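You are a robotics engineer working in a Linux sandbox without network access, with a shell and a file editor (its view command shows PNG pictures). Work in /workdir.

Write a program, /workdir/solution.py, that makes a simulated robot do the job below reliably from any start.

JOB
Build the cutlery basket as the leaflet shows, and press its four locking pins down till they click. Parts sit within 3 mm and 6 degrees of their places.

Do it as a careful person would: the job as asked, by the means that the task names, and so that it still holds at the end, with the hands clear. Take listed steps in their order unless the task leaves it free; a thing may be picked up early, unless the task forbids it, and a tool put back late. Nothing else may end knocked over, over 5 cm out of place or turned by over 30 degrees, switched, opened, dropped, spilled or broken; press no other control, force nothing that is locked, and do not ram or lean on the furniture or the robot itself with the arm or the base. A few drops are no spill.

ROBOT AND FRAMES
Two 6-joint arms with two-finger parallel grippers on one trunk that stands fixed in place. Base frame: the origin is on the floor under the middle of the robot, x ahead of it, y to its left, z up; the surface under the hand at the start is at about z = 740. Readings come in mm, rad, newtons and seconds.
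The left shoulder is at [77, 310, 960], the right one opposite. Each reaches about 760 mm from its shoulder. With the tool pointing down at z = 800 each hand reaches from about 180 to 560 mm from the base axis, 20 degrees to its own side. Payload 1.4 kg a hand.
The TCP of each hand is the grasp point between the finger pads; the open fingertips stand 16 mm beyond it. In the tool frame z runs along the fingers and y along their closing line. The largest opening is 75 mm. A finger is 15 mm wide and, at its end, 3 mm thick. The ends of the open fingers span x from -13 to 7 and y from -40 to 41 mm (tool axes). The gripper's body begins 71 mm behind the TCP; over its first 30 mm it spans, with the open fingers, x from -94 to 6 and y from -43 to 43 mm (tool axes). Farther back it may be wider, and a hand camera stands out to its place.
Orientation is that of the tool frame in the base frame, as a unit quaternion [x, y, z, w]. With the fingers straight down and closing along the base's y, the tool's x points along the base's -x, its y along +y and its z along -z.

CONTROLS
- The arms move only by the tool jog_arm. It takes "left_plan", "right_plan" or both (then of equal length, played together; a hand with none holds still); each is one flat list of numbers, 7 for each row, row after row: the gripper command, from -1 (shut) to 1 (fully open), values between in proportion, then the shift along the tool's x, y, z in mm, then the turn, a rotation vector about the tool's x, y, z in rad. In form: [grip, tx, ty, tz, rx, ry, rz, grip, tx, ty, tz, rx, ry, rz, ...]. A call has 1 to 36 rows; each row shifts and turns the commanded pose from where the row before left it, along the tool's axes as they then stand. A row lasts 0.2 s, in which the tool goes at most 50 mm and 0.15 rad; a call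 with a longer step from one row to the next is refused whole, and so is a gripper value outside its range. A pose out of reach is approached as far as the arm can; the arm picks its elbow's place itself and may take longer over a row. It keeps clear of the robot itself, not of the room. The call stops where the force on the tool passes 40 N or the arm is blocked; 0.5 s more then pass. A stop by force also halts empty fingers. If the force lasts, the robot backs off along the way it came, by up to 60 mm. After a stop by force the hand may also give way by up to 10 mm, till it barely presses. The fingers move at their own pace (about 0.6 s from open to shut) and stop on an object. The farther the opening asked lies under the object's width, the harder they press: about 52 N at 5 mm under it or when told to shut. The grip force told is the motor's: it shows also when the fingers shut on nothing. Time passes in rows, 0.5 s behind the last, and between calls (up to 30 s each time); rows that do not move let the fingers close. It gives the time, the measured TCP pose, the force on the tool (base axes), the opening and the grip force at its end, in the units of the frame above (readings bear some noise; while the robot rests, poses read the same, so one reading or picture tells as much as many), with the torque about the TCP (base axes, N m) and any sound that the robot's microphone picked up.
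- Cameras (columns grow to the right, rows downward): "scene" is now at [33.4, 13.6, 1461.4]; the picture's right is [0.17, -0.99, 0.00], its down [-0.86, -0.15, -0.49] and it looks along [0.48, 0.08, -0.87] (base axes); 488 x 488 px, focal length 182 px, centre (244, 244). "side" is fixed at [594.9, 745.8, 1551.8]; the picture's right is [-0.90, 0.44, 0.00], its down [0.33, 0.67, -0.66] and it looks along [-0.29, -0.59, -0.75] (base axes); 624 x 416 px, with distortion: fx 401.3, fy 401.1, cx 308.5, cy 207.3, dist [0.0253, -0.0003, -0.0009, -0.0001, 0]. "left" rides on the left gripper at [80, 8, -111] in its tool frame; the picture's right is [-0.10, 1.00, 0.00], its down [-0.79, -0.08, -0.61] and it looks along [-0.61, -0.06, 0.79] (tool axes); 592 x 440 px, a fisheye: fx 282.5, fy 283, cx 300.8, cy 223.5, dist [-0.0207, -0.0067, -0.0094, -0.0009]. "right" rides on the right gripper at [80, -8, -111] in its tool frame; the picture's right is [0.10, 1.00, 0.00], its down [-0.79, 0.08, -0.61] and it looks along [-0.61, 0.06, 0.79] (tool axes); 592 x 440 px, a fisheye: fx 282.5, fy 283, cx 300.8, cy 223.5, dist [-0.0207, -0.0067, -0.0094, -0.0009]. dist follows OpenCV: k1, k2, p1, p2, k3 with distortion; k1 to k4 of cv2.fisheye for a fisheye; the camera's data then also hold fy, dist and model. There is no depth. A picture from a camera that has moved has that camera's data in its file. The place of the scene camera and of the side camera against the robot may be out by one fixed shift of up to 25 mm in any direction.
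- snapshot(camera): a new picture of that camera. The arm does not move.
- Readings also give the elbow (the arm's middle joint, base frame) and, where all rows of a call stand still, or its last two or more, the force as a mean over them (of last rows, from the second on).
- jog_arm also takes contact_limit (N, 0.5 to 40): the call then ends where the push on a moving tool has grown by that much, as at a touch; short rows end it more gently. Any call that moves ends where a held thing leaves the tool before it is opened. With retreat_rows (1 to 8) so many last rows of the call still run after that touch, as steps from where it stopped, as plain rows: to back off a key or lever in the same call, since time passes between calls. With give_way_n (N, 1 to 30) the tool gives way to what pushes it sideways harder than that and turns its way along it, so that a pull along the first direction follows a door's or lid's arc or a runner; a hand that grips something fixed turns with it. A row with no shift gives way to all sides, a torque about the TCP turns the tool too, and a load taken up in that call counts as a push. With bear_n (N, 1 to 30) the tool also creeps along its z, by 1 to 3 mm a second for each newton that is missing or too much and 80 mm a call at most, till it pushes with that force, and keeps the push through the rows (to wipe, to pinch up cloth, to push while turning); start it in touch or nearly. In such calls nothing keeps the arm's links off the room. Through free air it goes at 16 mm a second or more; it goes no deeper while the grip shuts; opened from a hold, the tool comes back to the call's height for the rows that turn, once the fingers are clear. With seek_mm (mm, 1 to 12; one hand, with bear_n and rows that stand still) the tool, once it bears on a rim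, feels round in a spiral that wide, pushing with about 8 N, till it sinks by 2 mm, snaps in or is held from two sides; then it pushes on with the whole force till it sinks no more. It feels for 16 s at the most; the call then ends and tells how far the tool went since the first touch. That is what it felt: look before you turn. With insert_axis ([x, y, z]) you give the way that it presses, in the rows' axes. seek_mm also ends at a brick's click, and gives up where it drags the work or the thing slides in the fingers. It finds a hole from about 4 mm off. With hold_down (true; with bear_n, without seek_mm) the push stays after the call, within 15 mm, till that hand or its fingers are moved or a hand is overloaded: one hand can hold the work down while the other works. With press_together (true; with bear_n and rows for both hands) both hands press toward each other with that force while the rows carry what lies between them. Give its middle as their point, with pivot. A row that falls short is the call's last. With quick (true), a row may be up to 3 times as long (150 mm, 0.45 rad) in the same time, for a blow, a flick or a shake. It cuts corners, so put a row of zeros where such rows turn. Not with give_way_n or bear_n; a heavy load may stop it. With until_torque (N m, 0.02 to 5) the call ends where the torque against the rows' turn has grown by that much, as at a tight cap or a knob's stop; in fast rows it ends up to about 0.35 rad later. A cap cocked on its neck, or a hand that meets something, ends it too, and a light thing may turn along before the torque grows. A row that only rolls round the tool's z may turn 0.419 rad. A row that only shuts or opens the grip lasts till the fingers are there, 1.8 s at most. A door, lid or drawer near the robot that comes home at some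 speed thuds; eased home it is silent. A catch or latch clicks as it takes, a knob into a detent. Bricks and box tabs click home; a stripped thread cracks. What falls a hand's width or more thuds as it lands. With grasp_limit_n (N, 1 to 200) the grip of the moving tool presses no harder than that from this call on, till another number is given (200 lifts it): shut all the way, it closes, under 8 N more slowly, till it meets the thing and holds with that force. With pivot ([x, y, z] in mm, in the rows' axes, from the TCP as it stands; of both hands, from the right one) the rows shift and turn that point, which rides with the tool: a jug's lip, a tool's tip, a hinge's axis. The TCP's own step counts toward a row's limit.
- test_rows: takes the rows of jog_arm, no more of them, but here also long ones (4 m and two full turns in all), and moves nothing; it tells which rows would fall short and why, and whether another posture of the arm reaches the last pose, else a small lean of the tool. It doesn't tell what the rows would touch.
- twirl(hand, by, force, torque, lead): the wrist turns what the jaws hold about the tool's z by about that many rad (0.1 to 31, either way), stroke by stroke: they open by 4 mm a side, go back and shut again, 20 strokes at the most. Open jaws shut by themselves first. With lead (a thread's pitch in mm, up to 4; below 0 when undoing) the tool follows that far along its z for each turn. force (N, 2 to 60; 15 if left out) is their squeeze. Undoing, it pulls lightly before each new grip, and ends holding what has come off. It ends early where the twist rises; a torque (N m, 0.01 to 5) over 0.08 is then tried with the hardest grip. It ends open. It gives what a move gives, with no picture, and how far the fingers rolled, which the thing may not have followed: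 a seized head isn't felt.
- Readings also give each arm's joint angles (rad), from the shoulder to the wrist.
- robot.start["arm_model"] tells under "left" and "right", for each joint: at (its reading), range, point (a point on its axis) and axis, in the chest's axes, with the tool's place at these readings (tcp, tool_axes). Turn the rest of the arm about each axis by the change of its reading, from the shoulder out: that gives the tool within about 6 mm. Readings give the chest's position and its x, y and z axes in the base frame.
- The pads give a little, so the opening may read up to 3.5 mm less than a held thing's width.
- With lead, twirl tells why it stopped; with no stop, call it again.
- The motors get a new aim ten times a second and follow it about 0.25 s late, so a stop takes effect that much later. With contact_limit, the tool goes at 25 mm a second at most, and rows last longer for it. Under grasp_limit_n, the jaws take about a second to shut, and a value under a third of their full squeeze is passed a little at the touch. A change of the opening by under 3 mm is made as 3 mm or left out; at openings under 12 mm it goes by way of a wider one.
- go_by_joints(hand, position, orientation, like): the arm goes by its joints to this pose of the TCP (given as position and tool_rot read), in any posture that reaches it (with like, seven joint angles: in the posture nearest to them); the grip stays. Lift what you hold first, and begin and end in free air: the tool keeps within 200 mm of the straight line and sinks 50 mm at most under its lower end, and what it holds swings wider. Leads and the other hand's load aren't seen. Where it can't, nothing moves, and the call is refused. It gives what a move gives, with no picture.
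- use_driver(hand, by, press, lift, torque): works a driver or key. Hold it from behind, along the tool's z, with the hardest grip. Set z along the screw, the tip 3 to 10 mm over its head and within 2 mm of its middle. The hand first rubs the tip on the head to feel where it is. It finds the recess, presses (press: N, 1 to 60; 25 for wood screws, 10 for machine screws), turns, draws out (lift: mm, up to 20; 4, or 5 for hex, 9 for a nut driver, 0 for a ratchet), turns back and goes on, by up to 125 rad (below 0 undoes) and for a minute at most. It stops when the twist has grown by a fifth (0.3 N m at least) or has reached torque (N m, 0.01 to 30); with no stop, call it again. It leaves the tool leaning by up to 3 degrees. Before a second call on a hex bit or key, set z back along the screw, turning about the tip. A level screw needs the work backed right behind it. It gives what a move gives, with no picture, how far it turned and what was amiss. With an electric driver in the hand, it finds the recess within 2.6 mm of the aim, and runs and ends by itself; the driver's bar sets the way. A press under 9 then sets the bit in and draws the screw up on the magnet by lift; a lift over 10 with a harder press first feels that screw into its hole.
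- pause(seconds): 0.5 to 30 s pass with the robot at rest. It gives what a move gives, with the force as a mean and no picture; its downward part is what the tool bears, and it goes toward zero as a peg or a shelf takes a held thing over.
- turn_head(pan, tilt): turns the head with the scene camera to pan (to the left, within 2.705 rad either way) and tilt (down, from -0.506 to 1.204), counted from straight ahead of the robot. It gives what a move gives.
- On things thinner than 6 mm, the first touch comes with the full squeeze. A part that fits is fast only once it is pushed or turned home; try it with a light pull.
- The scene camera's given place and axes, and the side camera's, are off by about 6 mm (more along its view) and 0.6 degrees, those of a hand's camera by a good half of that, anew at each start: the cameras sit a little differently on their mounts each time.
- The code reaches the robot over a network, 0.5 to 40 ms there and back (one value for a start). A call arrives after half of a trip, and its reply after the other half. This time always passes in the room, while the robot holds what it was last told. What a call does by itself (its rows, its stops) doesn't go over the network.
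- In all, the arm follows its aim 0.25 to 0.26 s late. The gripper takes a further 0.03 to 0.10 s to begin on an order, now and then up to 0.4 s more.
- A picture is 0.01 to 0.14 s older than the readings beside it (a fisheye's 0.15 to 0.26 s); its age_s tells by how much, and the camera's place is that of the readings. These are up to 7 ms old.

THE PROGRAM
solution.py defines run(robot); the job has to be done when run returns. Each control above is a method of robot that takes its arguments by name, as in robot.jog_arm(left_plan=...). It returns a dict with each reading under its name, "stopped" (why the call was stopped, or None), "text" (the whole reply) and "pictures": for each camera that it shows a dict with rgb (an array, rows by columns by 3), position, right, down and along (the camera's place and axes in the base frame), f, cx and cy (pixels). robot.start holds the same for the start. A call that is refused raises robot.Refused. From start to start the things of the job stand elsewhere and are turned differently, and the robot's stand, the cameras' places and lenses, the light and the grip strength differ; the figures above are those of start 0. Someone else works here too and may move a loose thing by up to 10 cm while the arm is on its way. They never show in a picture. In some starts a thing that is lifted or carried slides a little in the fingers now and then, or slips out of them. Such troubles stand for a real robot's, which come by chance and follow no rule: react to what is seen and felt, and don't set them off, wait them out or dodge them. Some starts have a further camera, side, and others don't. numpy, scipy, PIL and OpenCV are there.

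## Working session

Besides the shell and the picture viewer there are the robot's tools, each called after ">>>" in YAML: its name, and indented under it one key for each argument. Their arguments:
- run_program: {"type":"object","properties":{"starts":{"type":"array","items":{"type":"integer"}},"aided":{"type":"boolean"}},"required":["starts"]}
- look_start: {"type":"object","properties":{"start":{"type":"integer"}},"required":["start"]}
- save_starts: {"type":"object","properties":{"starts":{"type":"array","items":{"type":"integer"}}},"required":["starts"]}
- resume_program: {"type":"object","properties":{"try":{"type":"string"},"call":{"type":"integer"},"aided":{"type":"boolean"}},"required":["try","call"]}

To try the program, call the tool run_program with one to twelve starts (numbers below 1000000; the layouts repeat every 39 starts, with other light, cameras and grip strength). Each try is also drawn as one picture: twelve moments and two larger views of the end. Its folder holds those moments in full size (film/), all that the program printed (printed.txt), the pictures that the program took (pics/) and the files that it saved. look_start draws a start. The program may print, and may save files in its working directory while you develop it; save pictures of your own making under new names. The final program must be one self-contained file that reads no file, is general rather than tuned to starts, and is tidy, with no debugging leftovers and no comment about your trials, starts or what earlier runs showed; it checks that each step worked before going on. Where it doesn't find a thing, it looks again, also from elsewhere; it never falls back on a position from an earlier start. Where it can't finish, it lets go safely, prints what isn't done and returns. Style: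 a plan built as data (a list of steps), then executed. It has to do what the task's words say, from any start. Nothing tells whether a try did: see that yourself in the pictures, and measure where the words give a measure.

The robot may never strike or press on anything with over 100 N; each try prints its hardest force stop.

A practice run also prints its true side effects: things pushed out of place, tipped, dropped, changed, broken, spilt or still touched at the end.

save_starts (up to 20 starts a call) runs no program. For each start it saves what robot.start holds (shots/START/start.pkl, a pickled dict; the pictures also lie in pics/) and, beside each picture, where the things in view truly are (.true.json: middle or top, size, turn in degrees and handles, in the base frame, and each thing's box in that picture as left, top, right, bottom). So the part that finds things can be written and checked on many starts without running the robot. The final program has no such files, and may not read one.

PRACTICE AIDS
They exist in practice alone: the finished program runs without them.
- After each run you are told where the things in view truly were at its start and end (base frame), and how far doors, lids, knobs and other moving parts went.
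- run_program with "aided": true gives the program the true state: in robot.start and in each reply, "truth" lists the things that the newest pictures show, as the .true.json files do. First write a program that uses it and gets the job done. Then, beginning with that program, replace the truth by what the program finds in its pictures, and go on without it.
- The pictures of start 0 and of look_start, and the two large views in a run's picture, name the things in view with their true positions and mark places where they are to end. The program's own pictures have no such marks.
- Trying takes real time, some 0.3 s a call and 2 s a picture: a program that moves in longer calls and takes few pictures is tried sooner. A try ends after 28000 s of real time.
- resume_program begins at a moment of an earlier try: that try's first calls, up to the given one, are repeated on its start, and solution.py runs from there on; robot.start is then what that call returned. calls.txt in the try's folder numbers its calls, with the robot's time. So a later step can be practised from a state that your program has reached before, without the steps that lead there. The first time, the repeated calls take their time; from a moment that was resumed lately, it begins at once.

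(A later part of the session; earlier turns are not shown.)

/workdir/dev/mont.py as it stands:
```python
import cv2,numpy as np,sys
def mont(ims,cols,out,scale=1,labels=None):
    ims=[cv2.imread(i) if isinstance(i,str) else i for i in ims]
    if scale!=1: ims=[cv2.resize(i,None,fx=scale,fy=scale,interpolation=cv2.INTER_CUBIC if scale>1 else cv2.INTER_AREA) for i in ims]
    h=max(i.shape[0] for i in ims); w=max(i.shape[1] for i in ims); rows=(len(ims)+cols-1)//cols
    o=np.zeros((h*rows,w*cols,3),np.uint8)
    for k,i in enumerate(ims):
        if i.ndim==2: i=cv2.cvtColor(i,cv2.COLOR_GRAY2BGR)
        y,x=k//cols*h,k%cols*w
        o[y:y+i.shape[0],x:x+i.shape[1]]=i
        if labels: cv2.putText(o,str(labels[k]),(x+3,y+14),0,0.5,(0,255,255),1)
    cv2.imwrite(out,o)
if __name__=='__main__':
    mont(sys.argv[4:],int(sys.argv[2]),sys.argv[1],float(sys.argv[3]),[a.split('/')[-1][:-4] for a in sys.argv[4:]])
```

>>> run_program:
  starts: [1,2,4,5,9,14,22,26,30,34,20,37]
  aided: true

```text
start 1: the program ran to its end; ended at 582 s after 314 calls; force stops 0; side effects: none; picture: runs/018_start1/film.png
truly, at the start (base frame, mm): cutlery basket middle [491.0, -43.0, 775.0], turned 170.0 degrees; long divider middle [453.0, 208.0, 782.0], turned -3.0 degrees; long divider middle [450.0, 163.0, 782.0], turned -3.0 degrees; short divider middle [461.0, 343.0, 782.0], turned -3.0 degrees; short divider middle [458.0, 298.0, 782.0], turned -3.0 degrees; short divider middle [455.0, 253.0, 782.0], turned -3.0 degrees; top rail middle [435.0, -340.0, 751.0], turned 0.0 degrees; corner post middle [360.0, -313.0, 784.0], turned -90.0 degrees; corner post middle [410.0, -313.0, 784.0], turned -90.0 degrees; corner post middle [460.0, -313.0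, 784.0], turned -90.0 degrees; corner post middle [517.0, -261.0, 765.0], turned 45.0 degrees; locking pin middle [360.0, -369.0, 797.0], turned -90.0 degrees; locking pin middle [410.0, -369.0, 797.0], turned -90.0 degrees; locking pin middle [460.0, -369.0, 797.0], turned -90.0 degrees; locking pin middle [511.0, -367.0, 797.0], turned -90.0 degrees; divider tray middle [455.0, 253.0, 752.0], turned -93.0 degrees
truly, at the end (base frame, mm): cutlery basket middle [411.0, -33.0, 775.0], turned -178.0 degrees; long divider middle [411.0, -65.0, 783.0], turned 2.0 degrees; long divider middle [409.0, 1.0, 783.0], turned 2.0 degrees; short divider middle [461.0, 343.0, 782.0], turned -3.0 degrees; short divider middle [458.0, 298.0, 782.0], turned -3.0 degrees; short divider middle [475.0, -30.0, 816.0], turned -88.0 degrees; top rail middle [435.0, -340.0, 751.0], turned 0.0 degrees; corner post middle [360.0, -313.0, 784.0], turned -90.0 degrees; corner post middle [410.0, -313.0, 784.0], turned -90.0 degrees; corner post middle [460.0, -313.0, 784.0], turned -90.0 degrees; corner post middle [510.0, -313.0, 784.0], turned -110.0 degrees; locking pin middle [361.0, -369.0, 797.0], turned -90.0 degrees; locking pin middle [410.0, -369.0, 797.0], turned -90.0 degrees; locking pin middle [460.0, -369.0, 797.0], turned -90.0 degrees; locking pin middle [511.0, -367.0, 797.0], turned -90.0 degrees; rail tray middle [435.0, -340.0, 762.0], turned -90.0 degrees
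Setback: the long divider won't go in
Setback: the short divider isn't where it was
Setback: the short divider is lost
Setback: the short divider isn't where it was
Setback: the short divider is lost
Setback: the short divider is lost
Setback: the short divider is lost
Setback: the short divider is lost
Not done: fit short divider 1 of 3; fit short divider 2 of 3; fit short divider 3 of 3; fit post 1 of 4; fit post 2 of 4; fit post 3 of 4; fit post 4 of 4; fit rail 1 of 1; fit pin 1 of 4; fit pin 2 of 4; fit pin 3 of 4; fit pin 4 of 4; press pin 1 of 4 till it clicks; press pin 2 of 4 till it clicks; press pin 3 of 4 till it clicks; press pin 4 of 4 till it clicks; check the basket; take the hands away
581.7 125 1144

start 2: the program ran to its end; ended at 1103 s after 582 calls; force stops 0; side effects: none; picture: runs/018_start2/film.png
truly, at the start (base frame, mm): cutlery basket middle [359.0, 27.0, 775.0], turned -168.0 degrees; long divider middle [335.0, 313.0, 782.0], turned -1.0 degrees; long divider middle [334.0, 268.0, 782.0], turned -1.0 degrees; short divider middle [337.0, 447.0, 782.0], turned -1.0 degrees; short divider middle [337.0, 402.0, 782.0], turned -1.0 degrees; short divider middle [336.0, 357.0, 782.0], turned -1.0 degrees; top rail middle [333.0, -286.0, 751.0], turned -5.0 degrees; corner post middle [261.0, -253.0, 784.0], turned -95.0 degrees; corner post middle [466.0, -147.0, 775.0], turned 107.0 degrees; corner post middle [360.0, -261.0, 784.0], turned -95.0 degrees; corner post middle [461.0, -252.0, 771.0], turned -39.0 degrees; locking pin middle [257.0, -308.0, 797.0], turned -95.0 degrees; locking pin middle [306.0, -312.0, 797.0], turned -95.0 degrees; locking pin middle [356.0, -316.0, 797.0], turned -95.0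 degrees; locking pin middle [407.0, -319.0, 797.0], turned -95.0 degrees; rail tray middle [333.0, -286.0, 762.0], turned -95.0 degrees
truly, at the end (base frame, mm): cutlery basket middle [362.0, 28.0, 775.0], turned -169.0 degrees; long divider middle [368.0, -4.0, 783.0], turned 11.0 degrees; long divider middle [355.0, 60.0, 783.0], turned 11.0 degrees; short divider middle [296.0, 15.0, 783.0], turned -79.0 degrees; short divider middle [361.0, 28.0, 783.0], turned -79.0 degrees; short divider middle [427.0, 41.0, 783.0], turned -79.0 degrees; top rail middle [361.0, 27.0, 862.0], turned 11.0 degrees; corner post middle [467.0, 141.0, 832.0], turned -37.0 degrees; corner post middle [503.0, -36.0, 832.0], turned 101.0 degrees; corner post middle [256.0, -87.0, 832.0], turned -73.0 degrees; corner post middle [220.0, 91.0, 832.0], turned -114.0 degrees; locking pin middle [467.0, 142.0, 836.0], turned -17.0 degrees; locking pin middle [220.0, 92.0, 835.0], turned -32.0 degrees; locking pin middle [256.0, -87.0, 835.0], turned -34.0 degrees; locking pin middle [503.0, -37.0, 835.0], turned -60.0 degrees; divider tray middle [336.0, 357.0, 752.0], turned -91.0 degrees
The basket is built and its four pins are locked.
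1103.3 195 2097

start 4: the program ran to its end; ended at 1244 s after 686 calls; force stops 0; side effects: none; picture: runs/018_start4/film.png
truly, at the start (base frame, mm): cutlery basket middle [386.0, 82.0, 775.0], turned -175.0 degrees; long divider middle [436.0, 324.0, 782.0], turned -2.0 degrees; long divider middle [434.0, 279.0, 782.0], turned -2.0 degrees; short divider middle [440.0, 459.0, 782.0], turned -2.0 degrees; short divider middle [439.0, 414.0, 782.0], turned -2.0 degrees; short divider middle [437.0, 369.0, 782.0], turned -2.0 degrees; top rail middle [441.0, -246.0, 751.0], turned 5.0 degrees; corner post middle [364.0, -226.0, 784.0], turned -85.0 degrees; corner post middle [366.0, -88.0, 751.0], turned -39.0 degrees; corner post middle [586.0, -58.0, 751.0], turned 172.0 degrees; corner post middle [555.0, -64.0, 751.0], turned 0.0 degrees; locking pin middle [369.0, -281.0, 797.0], turned -85.0 degrees; locking pin middle [419.0, -277.0, 797.0], turned -85.0 degrees; locking pin middle [468.0, -273.0, 797.0], turned -85.0 degrees; locking pin middle [519.0, -267.0, 797.0], turned -85.0 degrees; divider tray middle [437.0, 369.0, 752.0], turned -92.0 degrees
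truly, at the end (base frame, mm): 
The basket is built and its four pins are locked.
1244.2 243 2338

start 5: the program ran to its end; ended at 1140 s after 588 calls; force stops 0; side effects: none; picture: runs/018_start5/film.png
truly, at the start (base frame, mm): cutlery basket middle [358.0, 14.0, 775.0], turned -171.0 degrees; long divider middle [351.0, 277.0, 782.0], turned 8.0 degrees; long divider middle [358.0, 233.0, 782.0], turned 8.0 degrees; short divider middle [332.0, 411.0, 782.0], turned 8.0 degrees; short divider middle [339.0, 367.0, 782.0], turned 8.0 degrees; short divider middle [345.0, 322.0, 782.0], turned 8.0 degrees; top rail middle [335.0, -290.0, 751.0], turned 0.0 degrees; corner post middle [260.0, -263.0, 784.0], turned -90.0 degrees; corner post middle [361.0, -124.0, 751.0], turned -47.0 degrees; corner post middle [307.0, -367.0, 764.0], turned 45.0 degrees; corner post middle [491.0, -145.0, 775.0], turned 111.0 degrees; locking pin middle [261.0, -319.0, 797.0], turned -90.0 degrees; locking pin middle [310.0, -319.0, 797.0], turned -90.0 degrees; locking pin middle [360.0, -319.0, 797.0], turned -90.0 degrees; locking pin middle [411.0, -317.0, 797.0], turned -90.0 degrees; divider tray middle [345.0, 322.0, 752.0], turned -82.0 degrees
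truly, at the end (base frame, mm): cutlery basket middle [358.0, 14.0, 775.0], turned -171.0 degrees; long divider middle [363.0, -18.0, 783.0], turned 9.0 degrees; long divider middle [353.0, 47.0, 783.0], turned 9.0 degrees; short divider middle [292.0, 4.0, 783.0], turned -81.0 degrees; short divider middle [357.0, 14.0, 783.0], turned -81.0 degrees; short divider middle [424.0, 25.0, 783.0], turned -81.0 degrees; top rail middle [357.0, 14.0, 862.0], turned 9.0 degrees; corner post middle [247.0, -96.0, 832.0], turned -110.0 degrees; corner post middle [219.0, 84.0, 832.0], turned -11.0 degrees; corner post middle [468.0, 124.0, 832.0], turned -104.0 degrees; corner post middle [497.0, -56.0, 832.0], turned 174.0 degrees; locking pin middle [219.0, 85.0, 835.0], turned -51.0 degrees; locking pin middle [248.0, -95.0, 835.0], turned -21.0 degrees; locking pin middle [468.0, 124.0, 835.0], turned -66.0 degrees; locking pin middle [497.0, -56.0, 835.0], turned -65.0 degrees; divider tray middle [345.0, 322.0, 752.0], turned -82.0 degrees
Setback: the fingers don't get round the pin
The basket is built and its four pins are locked.
1140.0 198 2093

start 9: the program ran to its end; ended at 878 s after 427 calls; force stops 0; side effects: none; picture: runs/018_start9/film.png
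truly, at the start (base frame, mm): cutlery basket middle [601.0, -28.0, 775.0], turned -96.0 degrees; long divider middle [520.0, 241.0, 782.0], turned -3.0 degrees; long divider middle [518.0, 196.0, 782.0], turned -3.0 degrees; short divider middle [527.0, 376.0, 782.0], turned -3.0 degrees; short divider middle [525.0, 331.0, 782.0], turned -3.0 degrees; short divider middle [523.0, 286.0, 782.0], turned -3.0 degrees; top rail middle [535.0, -340.0, 751.0], turned 0.0 degrees; corner post middle [409.0, -365.0, 772.0], turned 141.0 degrees; corner post middle [456.0, -261.0, 765.0], turned 171.0 degrees; corner post middle [418.0, -244.0, 769.0], turned 173.0 degrees; corner post middle [736.0, -224.0, 766.0], turned 34.0 degrees; locking pin middle [460.0, -369.0, 797.0], turned -90.0 degrees; locking pin middle [510.0, -369.0, 797.0], turned -90.0 degrees; locking pin middle [560.0, -369.0, 797.0], turned -90.0 degrees; locking pin middle [611.0, -367.0, 797.0], turned -90.0 degrees; divider tray middle [523.0, 286.0, 752.0], turned -93.0 degrees
truly, at the end (base frame, mm): cutlery basket middle [449.0, -14.0, 775.0], turned -90.0 degrees; long divider middle [482.0, -13.0, 783.0], turned -90.0 degrees; long divider middle [416.0, -13.0, 783.0], turned -90.0 degrees; short divider middle [450.0, -81.0, 783.0], turned 0.0 degrees; short divider middle [449.0, -13.0, 783.0], turned 0.0 degrees; short divider middle [449.0, 54.0, 783.0], turned 0.0 degrees; top rail middle [533.0, -340.0, 751.0], turned 0.0 degrees; corner post middle [358.0, 112.0, 832.0], turned -128.0 degrees; corner post middle [541.0, 113.0, 832.0], turned 66.0 degrees; corner post middle [540.0, -140.0, 832.0], turned 67.0 degrees; corner post middle [736.0, -224.0, 766.0], turned 34.0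 degrees; locking pin middle [461.0, -369.0, 797.0], turned -90.0 degrees; locking pin middle [510.0, -369.0, 797.0], turned -90.0 degrees; locking pin middle [560.0, -369.0, 797.0], turned -90.0 degrees; locking pin middle [611.0, -367.0, 797.0], turned -90.0 degrees; rail tray middle [535.0, -340.0, 762.0], turned -90.0 degrees
Setback: the basket isn't where it was
Setback: no hand can take a post to its seat
Setback: no hand can take a post to its seat
Setback: no hand can take a post to its seat
Setback: no hand can take a post to its seat
Setback: no hand can take a post to its seat
Setback: no hand can take a post to its seat
Setback: no hand can take a post to its seat
Not done: fit post 4 of 4; fit rail 1 of 1; fit pin 1 of 4; fit pin 2 of 4; fit pin 3 of 4; fit pin 4 of 4; press pin 1 of 4 till it clicks; press pin 2 of 4 till it clicks; press pin 3 of 4 till it clicks; press pin 4 of 4 till it clicks; check the basket; take the hands away
878.4 151 1660

start 14: the program ran to its end; ended at 1153 s after 601 calls; force stops 0; side effects: none; picture: runs/018_start14/film.png
truly, at the start (base frame, mm): cutlery basket middle [387.0, -67.0, 775.0], turned 3.0 degrees; long divider middle [371.0, 204.0, 782.0], turned 2.0 degrees; long divider middle [372.0, 159.0, 782.0], turned 2.0 degrees; short divider middle [365.0, 339.0, 782.0], turned 2.0 degrees; short divider middle [367.0, 294.0, 782.0], turned 2.0 degrees; short divider middle [369.0, 249.0, 782.0], turned 2.0 degrees; top rail middle [378.0, -395.0, 751.0], turned 6.0 degrees; corner post middle [301.0, -376.0, 784.0], turned -84.0 degrees; corner post middle [365.0, -243.0, 751.0], turned 115.0 degrees; corner post middle [400.0, -365.0, 784.0], turned -84.0 degrees; corner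 post middle [570.0, -277.0, 763.0], turned -78.0 degrees; locking pin middle [308.0, -432.0, 797.0], turned -84.0 degrees; locking pin middle [357.0, -426.0, 797.0], turned -84.0 degrees; locking pin middle [406.0, -421.0, 797.0], turned -84.0 degrees; locking pin middle [457.0, -413.0, 797.0], turned -84.0 degrees; divider tray middle [369.0, 249.0, 752.0], turned -88.0 degrees
truly, at the end (base frame, mm): cutlery basket middle [364.0, -22.0, 775.0], turned 0.0 degrees; long divider middle [364.0, 11.0, 783.0], turned 0.0 degrees; long divider middle [364.0, -55.0, 783.0], turned 0.0 degrees; short divider middle [296.0, -22.0, 783.0], turned -90.0 degrees; short divider middle [363.0, -22.0, 783.0], turned -90.0 degrees; short divider middle [431.0, -22.0, 783.0], turned -90.0 degrees; top rail middle [363.0, -22.0, 862.0], turned 0.0 degrees; corner post middle [237.0, -112.0, 832.0], turned -74.0 degrees; corner post middle [238.0, 69.0, 832.0], turned -9.0 degrees; corner post middle [490.0, 68.0, 832.0], turned -53.0 degrees; corner post middle [489.0, -114.0, 832.0], turned -112.0 degrees; locking pin middle [238.0, 70.0, 835.0], turned 29.0 degrees; locking pin middle [237.0, -112.0, 835.0], turned -15.0 degrees; locking pin middle [489.0, -114.0, 835.0], turned -45.0 degrees; locking pin middle [490.0, 68.0, 835.0], turned -31.0 degrees; rail tray middle [378.0, -395.0, 762.0], turned -84.0 degrees
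The basket is built and its four pins are locked.
1152.7 204 2127

start 22: the program ran to its end; ended at 1155 s after 604 calls; force stops 0; side effects: none; picture: runs/018_start22/film.png
truly, at the start (base frame, mm): cutlery basket middle [438.0, -66.0, 775.0], turned 16.0 degrees; long divider middle [425.0, 239.0, 782.0], turned 1.0 degrees; long divider middle [426.0, 194.0, 782.0], turned 1.0 degrees; short divider middle [422.0, 374.0, 782.0], turned 1.0 degrees; short divider middle [423.0, 329.0, 782.0], turned 1.0 degrees; short divider middle [424.0, 284.0, 782.0], turned 1.0 degrees; top rail middle [435.0, -390.0, 751.0], turned 0.0 degrees; corner post middle [360.0, -363.0, 784.0], turned -90.0 degrees; corner post middle [410.0, -363.0, 784.0], turned -90.0 degrees; corner post middle [437.0, -219.0, 751.0], turned 0.0 degrees; corner post middle [516.0, -219.0, 751.0], turned 12.0 degrees; locking pin middle [360.0, -419.0, 797.0], turned -90.0 degrees; locking pin middle [410.0, -419.0, 797.0], turned -90.0 degrees; locking pin middle [460.0, -419.0, 797.0], turned -90.0 degrees; locking pin middle [511.0, -417.0, 797.0], turned -90.0 degrees; divider tray middle [424.0, 284.0, 752.0], turned -89.0 degrees
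truly, at the end (base frame, mm): cutlery basket middle [357.0, 7.0, 775.0], turned 91.0 degrees; long divider middle [390.0, 8.0, 783.0], turned -89.0 degrees; long divider middle [324.0, 6.0, 783.0], turned -89.0 degrees; short divider middle [356.0, 74.0, 783.0], turned 1.0 degrees; short divider middle [358.0, -60.0, 783.0], turned 1.0 degrees; short divider middle [357.0, 7.0, 783.0], turned 1.0 degrees; top rail middle [358.0, 9.0, 869.0], turned 91.0 degrees; corner post middle [268.0, -121.0, 833.0], turned -88.0 degrees; corner post middle [447.0, 135.0, 833.0], turned -22.0 degrees; corner post middle [450.0, -117.0, 832.0], turned 113.0 degrees; corner post middle [264.0, 132.0, 833.0], turned -66.0 degrees; locking pin middle [363.0, -259.0, 755.0], turned 5.0 degrees; locking pin middle [450.0, -118.0, 844.0], turned -47.0 degrees; locking pin middle [446.0, 134.0, 852.0], turned -30.0 degrees; locking pin middle [368.0, 22.0, 794.0], turned 44.0 degrees; rail tray middle [435.0, -390.0, 762.0], turned -90.0 degrees
Setback: the right arm was stopped in row 7 (right hand): the held thing left the tool; the commanded pose is now the measured one
Setback: the pin isn't where it was
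Setback: the right arm was stopped in row 11 (right hand): the held thing left the tool; the commanded pose is now the measured one
Setback: no hand can take a pin to its seat
Setback: no hand can take a pin to its seat
Setback: no hand can take a pin to its seat
Setback: no hand can take a pin to its seat
Setback: no hand can take a pin to its seat
Setback: no hand can take a pin to its seat
Not done: fit pin 3 of 4; fit pin 4 of 4; press pin 1 of 4 till it clicks; press pin 2 of 4 till it clicks; press pin 3 of 4 till it clicks; press pin 4 of 4 till it clicks; check the basket; take the hands away
1154.9 212 1977

start 26: the program ran to its end; ended at 1123 s after 565 calls; force stops 0; side effects: basket rail on the floor; basket post on the floor; basket post on the floor; basket pin on the floor; basket post on the floor; basket pin on the floor; picture: runs/018_start26/film.png
truly, at the start (base frame, mm): cutlery basket middle [536.0, 44.0, 775.0], turned -89.0 degrees; long divider middle [542.0, 314.0, 782.0], turned -7.0 degrees; long divider middle [537.0, 270.0, 782.0], turned -7.0 degrees; short divider middle [557.0, 449.0, 782.0], turned -7.0 degrees; short divider middle [552.0, 404.0, 782.0], turned -7.0 degrees; short divider middle [547.0, 359.0, 782.0], turned -7.0 degrees; top rail middle [535.0, -290.0, 751.0], turned 0.0 degrees; corner post middle [460.0, -263.0, 784.0], turned -90.0 degrees; corner post middle [510.0, -263.0, 784.0], turned -90.0 degrees; corner post middle [575.0, -125.0, 768.0], turned -120.0 degrees; corner post middle [525.0, -146.0, 775.0], turned 166.0 degrees; locking pin middle [461.0, -319.0, 797.0], turned -90.0 degrees; locking pin middle [510.0, -319.0, 797.0], turned -90.0 degrees; locking pin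 middle [560.0, -319.0, 797.0], turned -90.0 degrees; locking pin middle [611.0, -317.0, 797.0], turned -90.0 degrees; divider tray middle [547.0, 359.0, 752.0], turned -97.0 degrees
truly, at the end (base frame, mm): cutlery basket middle [405.0, 413.0, 791.0], turned -115.0 degrees; long divider middle [374.0, 427.0, 793.0], turned -115.0 degrees; long divider middle [433.0, 399.0, 804.0], turned -115.0 degrees; short divider middle [374.0, 352.0, 795.0], turned -26.0 degrees; short divider middle [403.0, 413.0, 798.0], turned -26.0 degrees; short divider middle [432.0, 474.0, 802.0], turned -26.0 degrees; top rail middle [-77.0, 802.0, 15.0], turned 1.0 degrees; corner post middle [10.0, 806.0, 11.0], turned -145.0 degrees; corner post middle [468.0, 495.0, 11.0], turned -134.0 degrees; corner post middle [36.0, 481.0, 11.0], turned 163.0 degrees; corner post middle [430.0, 348.0, 800.0], turned 133.0 degrees; locking pin middle [286.0, 336.0, 789.0], turned -55.0 degrees; locking pin middle [22.0, 288.0, 8.0], turned 149.0 degrees; locking pin middle [-200.0, 894.0, 49.0], turned 139.0 degrees; locking pin middle [48.0, 895.0, 49.0], turned 85.0 degrees; divider tray middle [546.0, 362.0, 752.0], turned -96.0 degrees
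Setback: the right arm was stopped in row 10 (right hand): the held thing left the tool; the commanded pose is now the measured one
Setback: the basket isn't where it was
Setback: the basket is lost
Setback: the basket is lost
Setback: the basket is lost
Setback: the basket is lost
Setback: the basket is lost
Setback: the basket is lost
Not done: fit pin 4 of 4; press pin 1 of 4 till it clicks; press pin 2 of 4 till it clicks; press pin 3 of 4 till it clicks; press pin 4 of 4 till it clicks; check the basket; take the hands away
1122.9 196 2040

start 30: the program ran to its end; ended at 1340 s after 695 calls; force stops 0; side effects: none; picture: runs/018_start30/film.png
truly, at the start (base frame, mm): cutlery basket middle [530.0, 90.0, 775.0], turned -84.0 degrees; long divider middle [492.0, 379.0, 782.0], turned 5.0 degrees; long divider middle [495.0, 334.0, 782.0], turned 5.0 degrees; short divider middle [480.0, 514.0, 782.0], turned 5.0 degrees; short divider middle [484.0, 469.0, 782.0], turned 5.0 degrees; short divider middle [488.0, 424.0, 782.0], turned 5.0 degrees; top rail middle [497.0, -236.0, 751.0], turned 2.0 degrees; corner post middle [421.0, -212.0, 784.0], turned -88.0 degrees; corner post middle [426.0, -68.0, 751.0], turned -178.0 degrees; corner post middle [576.0, -73.0, 776.0], turned -99.0 degrees; corner post middle [571.0, -207.0, 784.0], turned -88.0 degrees; locking pin middle [424.0, -267.0, 797.0], turned -88.0 degrees; locking pin middle [474.0, -266.0, 797.0], turned -88.0 degrees; locking pin middle [523.0, -264.0, 797.0], turned -88.0 degrees; locking pin middle [575.0, -261.0, 797.0], turned -88.0 degrees; divider tray middle [488.0, 424.0, 752.0], turned -85.0 degrees
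truly, at the end (base frame, mm): cutlery basket middle [414.0, 60.0, 775.0], turned -92.0 degrees; long divider middle [381.0, 61.0, 783.0], turned -92.0 degrees; long divider middle [447.0, 59.0, 783.0], turned -92.0 degrees; short divider middle [416.0, 128.0, 783.0], turned -2.0 degrees; short divider middle [414.0, 61.0, 783.0], turned -2.0 degrees; short divider middle [411.0, -7.0, 783.0], turned -2.0 degrees; top rail middle [413.0, 60.0, 862.0], turned 88.0 degrees; corner post middle [508.0, 183.0, 832.0], turned -66.0 degrees; corner post middle [501.0, -69.0, 832.0], turned -116.0 degrees; corner post middle [327.0, 189.0, 832.0], turned -159.0 degrees; corner post middle [319.0, -63.0, 832.0], turned -109.0 degrees; locking pin middle [508.0, 183.0, 835.0], turned -47.0 degrees; locking pin middle [319.0, -63.0, 835.0], turned -46.0 degrees; locking pin middle [501.0, -69.0, 836.0], turned -62.0 degrees; locking pin middle [326.0, 189.0, 835.0], turned -17.0 degrees; divider tray middle [488.0, 424.0, 752.0], turned -85.0 degrees
The basket is built and its four pins are locked.
1339.5 233 2388

start 34: the program ran to its end; ended at 1380 s after 721 calls; force stops 0; side effects: none; picture: runs/018_start34/film.png
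truly, at the start (base frame, mm): cutlery basket middle [491.0, -58.0, 775.0], turned -93.0 degrees; long divider middle [478.0, 211.0, 782.0], turned -5.0 degrees; long divider middle [474.0, 166.0, 782.0], turned -5.0 degrees; short divider middle [490.0, 346.0, 782.0], turned -5.0 degrees; short divider middle [486.0, 301.0, 782.0], turned -5.0 degrees; short divider middle [482.0, 256.0, 782.0], turned -5.0 degrees; top rail middle [493.0, -379.0, 751.0], turned 1.0 degrees; corner post middle [418.0, -354.0, 784.0], turned -89.0 degrees; corner post middle [364.0, -263.0, 755.0], turned 92.0 degrees; corner post middle [518.0, -351.0, 784.0], turned -89.0 degrees; corner post middle [696.0, -301.0, 759.0], turned -80.0 degrees; locking pin middle [420.0, -409.0, 797.0], turned -89.0 degrees; locking pin middle [469.0, -408.0, 797.0], turned -89.0 degrees; locking pin middle [519.0, -407.0, 797.0], turned -89.0 degrees; locking pin middle [570.0, -404.0, 797.0], turned -89.0 degrees; divider tray middle [482.0, 256.0, 752.0], turned -95.0 degrees
truly, at the end (base frame, mm): cutlery basket middle [407.0, -46.0, 775.0], turned -89.0 degrees; long divider middle [440.0, -45.0, 783.0], turned -89.0 degrees; long divider middle [374.0, -46.0, 783.0], turned -89.0 degrees; short divider middle [406.0, 21.0, 783.0], turned 1.0 degrees; short divider middle [407.0, -46.0, 783.0], turned 1.0 degrees; short divider middle [408.0, -113.0, 783.0], turned 1.0 degrees; top rail middle [406.0, -47.0, 862.0], turned 91.0 degrees; corner post middle [497.0, 81.0, 832.0], turned -22.0 degrees; corner post middle [314.0, 79.0, 832.0], turned -22.0 degrees; corner post middle [500.0, -171.0, 832.0], turned -64.0 degrees; corner post middle [317.0, -174.0, 832.0], turned -21.0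 degrees; locking pin middle [500.0, -171.0, 835.0], turned -44.0 degrees; locking pin middle [318.0, -173.0, 835.0], turned -44.0 degrees; locking pin middle [497.0, 81.0, 835.0], turned -44.0 degrees; locking pin middle [315.0, 79.0, 835.0], turned -13.0 degrees; rail tray middle [493.0, -383.0, 762.0], turned -88.0 degrees
Setback: the right arm was stopped in row 7 (right hand): the held thing left the tool; the commanded pose is now the measured one
The basket is built and its four pins are locked.
1380.2 250 2451

start 20: the program ran to its end; ended at 1149 s after 614 calls; force stops 0; side effects: none; picture: runs/018_start20/film.png
truly, at the start (base frame, mm): cutlery basket middle [404.0, -81.0, 775.0], turned -95.0 degrees; long divider middle [356.0, 222.0, 782.0], turned 4.0 degrees; long divider middle [359.0, 177.0, 782.0], turned 4.0 degrees; short divider middle [347.0, 357.0, 782.0], turned 4.0 degrees; short divider middle [350.0, 312.0, 782.0], turned 4.0 degrees; short divider middle [353.0, 267.0, 782.0], turned 4.0 degrees; top rail middle [323.0, -386.0, 751.0], turned -2.0 degrees; corner post middle [248.0, -357.0, 784.0], turned -92.0 degrees; corner post middle [298.0, -358.0, 784.0], turned -92.0 degrees; corner post middle [537.0, -387.0, 751.0], turned 89.0 degrees; corner post middle [509.0, -291.0, 775.0], turned -166.0 degrees; locking pin middle [248.0, -413.0, 797.0], turned -92.0 degrees; locking pin middle [297.0, -414.0, 797.0], turned -92.0 degrees; locking pin middle [347.0, -415.0, 797.0], turned -92.0 degrees; locking pin middle [398.0, -415.0, 797.0], turned -92.0 degrees; rail tray middle [323.0, -386.0, 762.0], turned -92.0 degrees
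truly, at the end (base frame, mm): cutlery basket middle [335.0, -36.0, 775.0], turned -90.0 degrees; long divider middle [302.0, -36.0, 783.0], turned -90.0 degrees; long divider middle [368.0, -36.0, 783.0], turned -90.0 degrees; short divider middle [335.0, 31.0, 783.0], turned 0.0 degrees; short divider middle [335.0, -36.0, 783.0], turned 0.0 degrees; short divider middle [335.0, -103.0, 783.0], turned 0.0 degrees; top rail middle [334.0, -36.0, 862.0], turned 90.0 degrees; corner post middle [243.0, -163.0, 832.0], turned -49.0 degrees; corner post middle [243.0, 89.0, 832.0], turned -102.0 degrees; corner post middle [426.0, -162.0, 832.0], turned 113.0 degrees; corner post middle [426.0, 90.0, 832.0], turned 59.0 degrees; locking pin middle [244.0, 90.0, 835.0], turned 30.0 degrees; locking pin middle [244.0, -162.0, 835.0], turned -15.0 degrees; locking pin middle [426.0, -162.0, 835.0], turned -46.0 degrees; locking pin middle [426.0, 90.0, 836.0], turned -30.0 degrees; rail tray middle [323.0, -386.0, 762.0], turned -92.0 degrees
The basket is built and its four pins are locked.
1149.2 208 2123

start 37: the program ran to its end; ended at 1904 s after 1072 calls; force stops 0; side effects: none; picture: runs/018_start37/film.png
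truly, at the start (base frame, mm): cutlery basket middle [498.0, -62.0, 775.0], turned -82.0 degrees; long divider middle [484.0, 214.0, 782.0], turned -6.0 degrees; long divider middle [480.0, 169.0, 782.0], turned -6.0 degrees; short divider middle [498.0, 348.0, 782.0], turned -6.0 degrees; short divider middle [493.0, 303.0, 782.0], turned -6.0 degrees; short divider middle [489.0, 259.0, 782.0], turned -6.0 degrees; top rail middle [485.0, -390.0, 751.0], turned 0.0 degrees; corner post middle [410.0, -363.0, 784.0], turned -90.0 degrees; corner post middle [393.0, -330.0, 759.0], turned 87.0 degrees; corner post middle [660.0, -248.0, 775.0], turned -148.0 degrees; corner post middle [556.0, -233.0, 751.0], turned -61.0 degrees; locking pin middle [410.0, -419.0, 797.0], turned -90.0 degrees; locking pin middle [460.0, -419.0, 797.0], turned -90.0 degrees; locking pin middle [510.0, -419.0, 797.0], turned -90.0 degrees; locking pin middle [561.0, -417.0, 797.0], turned -90.0 degrees; divider tray middle [489.0, 259.0, 752.0], turned -96.0 degrees
truly, at the end (base frame, mm): cutlery basket middle [407.0, -30.0, 775.0], turned -90.0 degrees; long divider middle [373.0, -30.0, 783.0], turned -90.0 degrees; long divider middle [439.0, -30.0, 783.0], turned -90.0 degrees; short divider middle [406.0, -97.0, 783.0], turned 0.0 degrees; short divider middle [406.0, -30.0, 783.0], turned 0.0 degrees; short divider middle [407.0, 38.0, 783.0], turned 0.0 degrees; top rail middle [406.0, -29.0, 862.0], turned 90.0 degrees; corner post middle [316.0, 96.0, 832.0], turned -101.0 degrees; corner post middle [497.0, -155.0, 832.0], turned 139.0 degrees; corner post middle [497.0, 96.0, 832.0], turned -108.0 degrees; corner post middle [316.0, -156.0, 832.0], turned -101.0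 degrees; locking pin middle [498.0, -156.0, 835.0], turned -60.0 degrees; locking pin middle [316.0, 96.0, 836.0], turned -29.0 degrees; locking pin middle [498.0, 96.0, 835.0], turned -46.0 degrees; locking pin middle [316.0, -156.0, 835.0], turned -14.0 degrees; rail tray middle [488.0, -390.0, 762.0], turned -90.0 degrees
Setback: the fingers have missed the post
Setback: the post isn't where it was
Setback: the left arm was stopped in row 6 (left hand): the held thing left the tool; the commanded pose is now the measured one
Setback: the post won't go in
Setback: the post won't go in
Setback: the fingers don't get round the post
Setback: the fingers don't get round the pin
Setback: the fingers don't get round the pin
The basket is built and its four pins are locked.
1904.1 408 3713
```

```bash
cd /workdir/runs/018_start26; grep -n "TAKE\|FIT\|PRINT\|SEEK\|FOUND\|TRUEMOVE" log.txt | tail -22 | cut -c1-200; n=$(grep -n "PRINT" log.txt | head -1 | cut -d: -f1); sed -n "$((n-12)),$((n+40))p" log.txt | cut -c1-230
```

```text
423:[947|492] TAKE pin right cost 1.9 at [ 512.  -317.1  749. ] tool z [0.34, 0.03, -0.94] phi -20 grip [-4.9  0.  94.6] 40 q [-0.1  0.7  1.5  0.7  1.5 -0.1]
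429:[972|499] FIT pin seat [ 377.6 -108.3  798.5] basket
443:[996|515] TAKE pin left cost 24.9 at [ 414.1 -165.   745. ] tool z [-0.12, -0.44, -0.89] phi 20 grip [  0.9   0.  101.4] 40 q [0.7 1.1 0.8 1.  1.1 0.7]
451:[1021|525] FIT pin seat [375.9 143.8 798.8] basket
452:[1028|527]   TRUEMOVE cutlery basket [468.  17. 775.] [474.  91. 850.]
454:[1028|527] PRINT Setback: the basket isn't where it was
456:[1030|528] SEEK basket [467.8  18.5 741. ]
458:[1042|531]   TRUEMOVE cutlery basket [474.  91. 850.] [405. 412. 791.]
463:[1047|533] PRINT Setback: the basket is lost
467:[1053|535] SEEK basket [467.8  18.5 741. ]
468:[1062|538]   TRUEMOVE divider tray [547. 359. 752.] [546. 362. 752.]
473:[1066|540] PRINT Setback: the basket is lost
476:[1072|542] SEEK basket [467.8  18.5 741. ]
481:[1079|546] PRINT Setback: the basket is lost
484:[1084|548] SEEK basket [467.8  18.5 741. ]
489:[1091|552] PRINT Setback: the basket is lost
492:[1096|554] SEEK basket [467.8  18.5 741. ]
497:[1103|558] PRINT Setback: the basket is lost
500:[1108|560] SEEK basket [467.8  18.5 741. ]
505:[1114|564] PRINT Setback: the basket is lost
506:[1114|564] PRINT Not done: fit pin 4 of 4; press pin 1 of 4 till it clicks; press pin 2 of 4 till it clicks; press pin 3 of 4 till it clicks; press pin 4 of 4 till it clicks; check the basket; tak
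507:[1123|565] PRINT 1122.9 196 2040
[890|462]   v161 r ba:43/0.70(1.7) pi:47/0.80(2.7) rel [ 0.1  0.1 16.8] sd [0.4 0.4 0.5]  t-e [-0.1  1.  -0.5] tilt 0
[890|462] TAKE pin right cost 1.8 at [ 461.5 -317.5  749.1] tool z [0.33, 0.03, -0.94] phi -20 grip [-4.9  0.  94.6] 40 q [-0.1  0.5  1.8  0.6  1.5 -0.1]
[896|464]   v162 r ba:148/0.53 pi:60/0.77 t-e [ 0.8 -0.7 -1. ] tilt 2
[899|465]   run 0 [-2.   0.5  2.2] 
[899|466]   v163 r ba:115/0.55(1.9) ra:140/0.33! pi:62/0.82 t-e [ 0.8 -0.6 -0.9] tilt 2
[902|467]   run 0 [-1.4 -0.7 -0. ] 
[902|468]   v164 r ba:125/0.58 ra:144/0.35! pi:62/0.83 t-e [ 0.8 -0.5 -0.7] tilt 2
[906|469]   run 22 [0.5 0.3 0.2] 
[907|470]   grip 0 22.7
[910|471] FIT pin seat [ 377.3 -108.7  798.4] basket
[912|472]   TEXT heard: thud
[912|472]   TEXT stopped in row 10 (right hand): the held thing left the tool; the commanded pose is now the measured one
[912|472] PRINT Setback: the right arm was stopped in row 10 (right hand): the held thing left the tool; the commanded pose is now the measured one
[913|473]   grip 32 31.9
[914|474]   grip 42 42.0
[914|474] SEEK pin [ 388.5 -119.9  900.8]
[918|476]   v165 r ra:247/0.71(1.9) pi:62/0.83 rel [ 11.5  10.9 112.6] sd [2.2 2.2 1. ]  t-e [  14.5  -22.3 -161.9] tilt 31
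[922|478]   v166 r pi:62/0.83 pi:39/0.86(1.7) rel [ 11.5  10.9 112.6] sd [2.2 2.2 1. ]  t-e [  14.5  -22.3 -161.9] tilt 31
[925|480]   v167 r ra:365/0.64(2.4) pi:62/0.83 rel [ 11.5  10.8 112.6] sd [2.2 2.2 1. ]  t-e [  14.5  -22.2 -161.9] tilt 31
[928|482]   v168 r pi:62/0.83 pi:38/0.81(1.8) le:47/0.83(2.2) rel [ 11.5  10.8 112.6] sd [2.2 2.2 1. ]  t-e [  14.4  -22.2 -161.9] tilt 31
[928|482]   sweep pin 0 False [ 388.4 -120.1  901. ] 0.18
[928|482]   sweep pin 0 False [ 388.4 -120.1  901. ] 0.18
[932|484]   v169 r ra:129/0.44(2.6) pi:62/0.83 rel [ 11.5  10.8 112.6] sd [1.7 1.6 1. ]  t-e [  14.4  -22.2 -161.9] tilt 31
[936|486]   v170 r pi:62/0.83 rel [ 11.5  10.8 112.6] sd [1.7 1.6 1. ]  t-e [  14.4  -22.2 -161.9] tilt 31
[939|488]   v171 r ra:266/0.62(2.8) pi:62/0.83 rel [ 11.6  10.7 112.6] sd [1.7 1.6 1. ]  t-e [  14.6  -22.1 -162. ] tilt 31
[942|490]   v172 r ra:256/0.63(2.4) pi:62/0.83 rel [ 11.7  10.6 112.6] sd [1.7 1.6 1. ]  t-e [  14.7  -22.1 -162. ] tilt 31
[947|492]   v173 r pi:62/0.83 pi:32/0.78(2.0) rel [ 11.7  10.6 112.6] sd [1.7 1.6 1. ]  t-e [  14.7  -22.1 -162. ] tilt 31
[947|492]   loose [(0.98, [414.0, -165.0, 746.0])]
[947|492] POSTS [([414.0, -165.0, 746.0], 30), ([512.0, -317.0, 749.0], 2), ([559.0, -107.0, 814.0], 0), ([558.0, 145.0, 805.0], 1)]
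[947|492] FOUND pin [ 414.  -165.2  744.9]
[947|492] TAKE pin right cost 1.9 at [ 512.  -317.1  749. ] tool z [0.34, 0.03, -0.94] phi -20 grip [-4.9  0.  94.6] 40 q [-0.1  0.7  1.5  0.7  1.5 -0.1]
[962|494]   v174 r ba:101/0.56 pi:61/0.73(1.3) t-e [-0.2 -0.8 -0.9] tilt 2
[964|495]   run 0 [ 0.3  0.9 -0.1] 
[964|496]   v175 r ba:78/0.52(2.2) ra:94/0.32! pi:62/0.75 t-e [-0.4 -0.6 -0.8] tilt 2
[969|497]   run 22 [ 0.3  0.3 -0.5] 
[970|498]   grip 0 22.7
[972|499] FIT pin seat [ 377.6 -108.3  798.5] basket
[976|501]   v176 r ba:295/0.64(2.3) pi*:68/0.66 rel [ -0.2  -1.6 118.7] sd [0.6 0.7 0.9] in [27.8  0.5 90.5] t-e [-0.4  0.9 -1.1] tilt 0
[979|502]   run 0 [ 0.3  0.2 -2.4] 
[979|503]   v177 r ba:294/0.65 pi*:68/0.56 rel [ 0.1 -1.5 89.7] sd [0.5 0.6 0.9] in [28.3  0.4 89.8] t-e [ 0.5  1.  -1.1] tilt 0
[982|504]   run 0 [ 0.1  0.8 -0.4] 
[982|505]   v178 r ba:295/0.66 pi*:68/0.52 rel [ 1.1 -0.9 87.8] sd [0.5 0.6 0.8] in [28.6  0.3 89.3] t-e [ 1.   0.8 -1.1] tilt 0
[985|506]   run 9 [ 0.  -0.2 -1. ] 
[986|507]   push 3 [ 375.6 -109.4  859.5] F [2.1 1.1 0.9]
[986|508]   v179 r ba:300/0.64 pi*:58/0.57 rel [ 0.7 -2.2 71.4] sd [0.8 0.8 0.9] in [28.6  0.3 89.2] t-e [ 0.3  1.3 -1.7] tilt 0
[988|509]   push 0 [ 375.7 -109.   859.8] F [0.8 0.5 0. ]
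[992|511]   push 2 [ 376.6 -109.6  800.7] F [-0.9 -0.6  7.1]
[993|512]   push 0 [ 376.5 -109.1  800.8] F [-1.3 -1.2  6.5]
[994|513]   grip 40 39.7
[996|515]   v180 r ba:287/0.62 pi:40/0.82(1.6) rel [-0.1 -0.1 10.8] sd [0.4 0.4 0.6]  t-e [0.5 0.4 0.8] tilt 1
[996|515] TAKE pin left cost 24.9 at [ 414.1 -165.   745. ] tool z [-0.12, -0.44, -0.89] phi 20 grip [  0.9   0.  101.4] 40 q [0.7 1.1 0.8 1.  1.1 0.7]
[1008|518]   v181 l ba:156/0.66(2.3) pi:0/0.00! t-e [-0.4  0.5  0.5] tilt 31
[1011|519]   run 0 [-9.7  5.3 -8.1] 
```

```bash
cd /workdir/runs/018_start26; sed -n "443,458p" log.txt | cut -c1-230; python3 ../../dev/mont.py /tmp/a.png 3 0.75 v169.jpg v170.jpg v181.jpg v182.jpg v183.jpg v185.jpg
```

```text
[996|515] TAKE pin left cost 24.9 at [ 414.1 -165.   745. ] tool z [-0.12, -0.44, -0.89] phi 20 grip [  0.9   0.  101.4] 40 q [0.7 1.1 0.8 1.  1.1 0.7]
[1008|518]   v181 l ba:156/0.66(2.3) pi:0/0.00! t-e [-0.4  0.5  0.5] tilt 31
[1011|519]   run 0 [-9.7  5.3 -8.1] 
[1011|520]   v182 l ba:114/0.71(1.3) pi:0/0.00! t-e [-0.4  0.6  0.5] tilt 31
[1013|521]   run 0 [-0.1 -0.5 -2.1] 
[1013|522]   v183 l ba:127/0.69 pi:0/0.00! t-e [-0.4  0.6  0.5] tilt 31
[1018|523]   run 22 [-3.3  2.2 -3.7] 
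[1019|524]   grip 0 22.1
[1021|525] FIT pin seat [375.9 143.8 798.8] basket
[1028|527]   TRUEMOVE cutlery basket [468.  17. 775.] [474.  91. 850.]
[1028|527]   v184 l ba:197/0.04! ra:377/0.03! raT:223/0.90(2.9) pi*:16/0.13! lo:68/0.00! lo:68/0.03! sh:68/0.05! sh:68/0.06! sh:75/0.08! po:22/0.12! po:39/0.17! rel [ -0.6 -25.6  93.4] sd [2.9 3.  1.8] in [-28.9  -0.   97.8] t-e [
[1028|527] PRINT Setback: the basket isn't where it was
[1030|528]   grip 40 39.7
[1030|528] SEEK basket [467.8  18.5 741. ]
[1038|529]   TEXT heard: thud, thud, thud, thud
[1042|531]   TRUEMOVE cutlery basket [474.  91. 850.] [405. 412. 791.]
```

View /tmp/a.png

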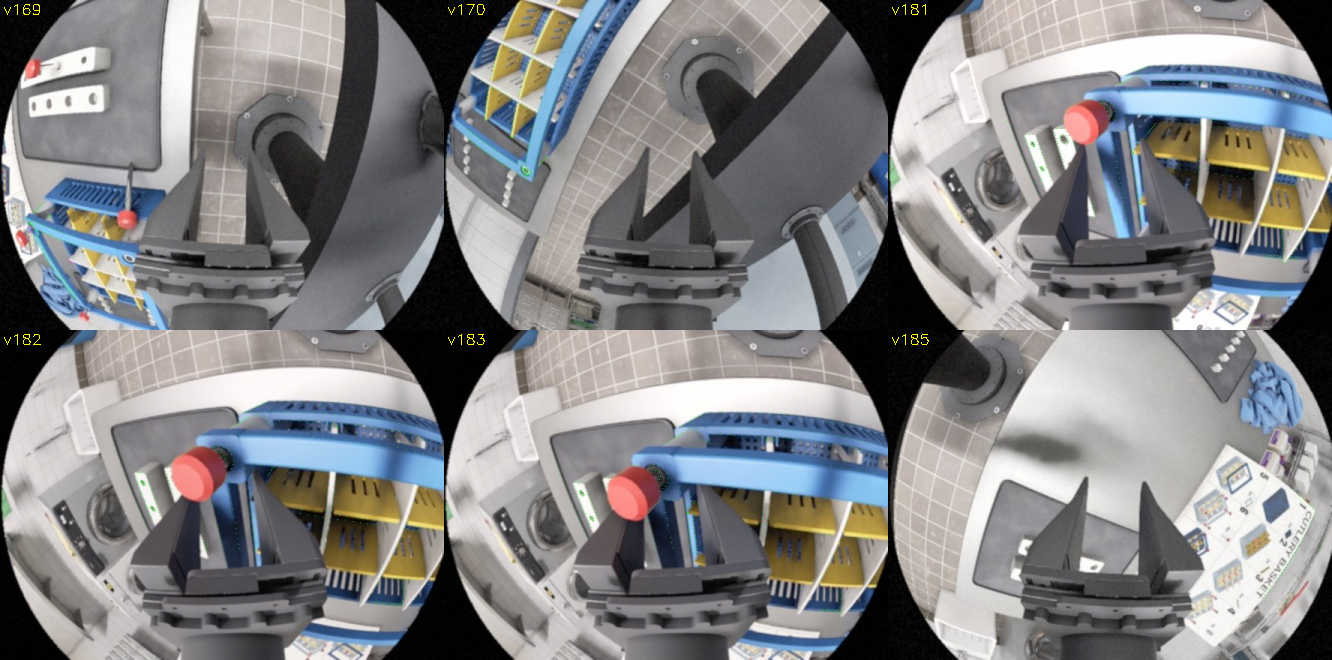

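```bash
cd /workdir/runs; for d in 016_* 018_*; do awk -v d=$d '/TAKE|FIT /{last=$2" "$3" "$4; t=$1} /stopped in row/{print d, $1, "after", t, last, $5,$6}' $d/log.txt; done; cd 018_start22; grep -n "TAKE\|FIT\|PRINT\|SEEK\|FOUND\|TRUEMOVE\|loose\|POSTS\|sweep\|PRESS" log.txt | tail -42 | head -32 | cut -c1-200
```

```text
016_start22 [607|334] after [587|326] TAKE basket right row 7
016_start22 [607|334] after [587|326] TAKE basket right right arm
016_start22 [949|532] after [927|522] TAKE short divider row 7
016_start22 [949|532] after [927|522] TAKE short divider left arm
016_start22 [1374|775] after [1370|774] FIT pin seat row 13
016_start22 [1374|775] after [1370|774] FIT pin seat right arm
016_start34 [1082|561] after [1077|560] FIT pin seat row 19
016_start34 [1082|561] after [1077|560] FIT pin seat right arm
016_start38 [163|76] after [143|68] TAKE long divider row 6
016_start38 [163|76] after [143|68] TAKE long divider left arm
016_start5 [626|297] after [624|296] FIT short divider row 6
016_start5 [626|297] after [624|296] FIT short divider left arm
016_start5 [1067|557] after [1020|527] FIT pin seat row 9
016_start5 [1067|557] after [1020|527] FIT pin seat right arm
018_start22 [744|385] after [727|378] TAKE rail right row 7
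018_start22 [744|385] after [727|378] TAKE rail right right arm
018_start22 [1090|569] after [1087|568] FIT pin seat row 11
018_start22 [1090|569] after [1087|568] FIT pin seat right arm
018_start26 [912|472] after [910|471] FIT pin seat row 10
018_start26 [912|472] after [910|471] FIT pin seat right arm
018_start34 [272|102] after [240|95] TAKE basket right row 7
018_start34 [272|102] after [240|95] TAKE basket right right arm
018_start37 [516|206] after [514|205] FIT long divider row 6
018_start37 [516|206] after [514|205] FIT long divider left arm
298:[686|355] TAKE post right cost 2.5 at [ 511.9 -366.6  785.9] tool z [0.13, 0.22, -0.97] phi -15 grip [-3.4  0.  11.2] 42 q [-0.2  0.8  1.4  0.8  1.3 -1.2]
304:[702|362] FIT post seat [256.  116.4 834.1] basket
318:[727|378] TAKE rail right cost 3.2 at [ 436.9 -391.9  744. ] tool z [-0.0, 0.0, -1.0] phi 0 grip [-3.  97.2 18. ] 32 q [ 0.   0.8  1.6  0.7  1.5 -0. ]
325:[744|385] PRINT Setback: the right arm was stopped in row 7 (right hand): the held thing left the tool; the commanded pose is now the measured one
328:[746|387] SEEK rail [ 437.3 -391.4  838.9]
333:[764|395]   sweep rail 0 True [ 436.2 -388.4  744.7] 0.85
334:[764|395] FOUND rail [ 436.7 -389.   744.6]
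335:[764|395] TAKE rail right cost 2.7 at [ 436.7 -389.   744.6] tool z [0.01, 0.0, -1.0] phi 0 grip [-3.  97.2 18. ] 32 q [ 0.   0.8  1.6  0.7  1.5 -0. ]
341:[781|402] FIT rail seat [348.1  -9.5 857. ] basket
359:[810|422] TAKE pin right cost 1.8 at [ 412.  -419.3  749.5] tool z [0.29, -0.14, -0.95] phi -20 grip [-4.9  0.  94.6] 40 q [-0.3  0.4  2.   0.5  1.6  0.1]
367:[830|431] FIT pin seat [ 440.6 -136.2  798.4] basket
381:[853|447] TAKE pin right cost 2.8 at [ 512.  -420.3  749.3] tool z [0.6, -0.17, -0.78] phi -40 grip [-6.2  0.  92.7] 40 q [-0.3  0.5  1.9  0.1  1.6 -0. ]
387:[868|454] FIT pin seat [438.6 118.6 798.7] basket
406:[901|474]   TRUEMOVE cutlery basket [347.  -8. 775.] [357.   7. 775.]
408:[901|474] PRINT Setback: the pin isn't where it was
411:[903|476] SEEK pin [439.7 117.6 857.5]
414:[917|481]   sweep basket 104 True [359.    5.2 741.2] 0.53
415:[917|481]   sweep pin 0 False [451.8 129.9 857.6] 0.11
421:[948|493]   loose []
423:[958|496]   loose []
425:[962|498]   loose [(0.65, [292.0, -3.0, 790.0])]
426:[962|498] POSTS [([361.0, -419.0, 750.0], 2), ([451.0, -118.0, 794.0], 1), ([461.0, -420.0, 749.0], 2), ([292.0, -3.0, 790.0], 68)]
427:[962|498] FOUND pin [292.1  -2.9 789.9]
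428:[962|498] TAKE pin right cost 3.2 at [ 461.2 -419.6  749.2] tool z [0.62, -0.14, -0.77] phi -40 grip [-6.2  0.  92.7] 40 q [-0.3  0.3  2.2 -0.   1.5 -0.1]
436:[990|508] FIT pin seat [449.2 133.9 798.8] basket
486:[1064|558] TAKE pin right cost 2.0 at [ 361.1 -418.6  749.6] tool z [0.14, -0.06, -0.99] phi -10 grip [-4.   0.  95.4] 40 q [-0.4  0.3  2.   0.7  1.5  0.1]
494:[1087|568] FIT pin seat [ 267.2 -120.   798.6] basket
497:[1090|569] PRINT Setback: the right arm was stopped in row 11 (right hand): the held thing left the tool; the commanded pose is now the measured one
500:[1092|571] SEEK pin [ 344.8 -217.1  867.4]
507:[1114|583]   sweep pin 0 False [ 344.5 -217.2  867.5] 0.19
508:[1114|583]   sweep pin 0 False [ 344.5 -217.2  867.5] 0.19
516:[1134|593]   loose [(0.91, [450.0, -119.0, 796.0])]
```

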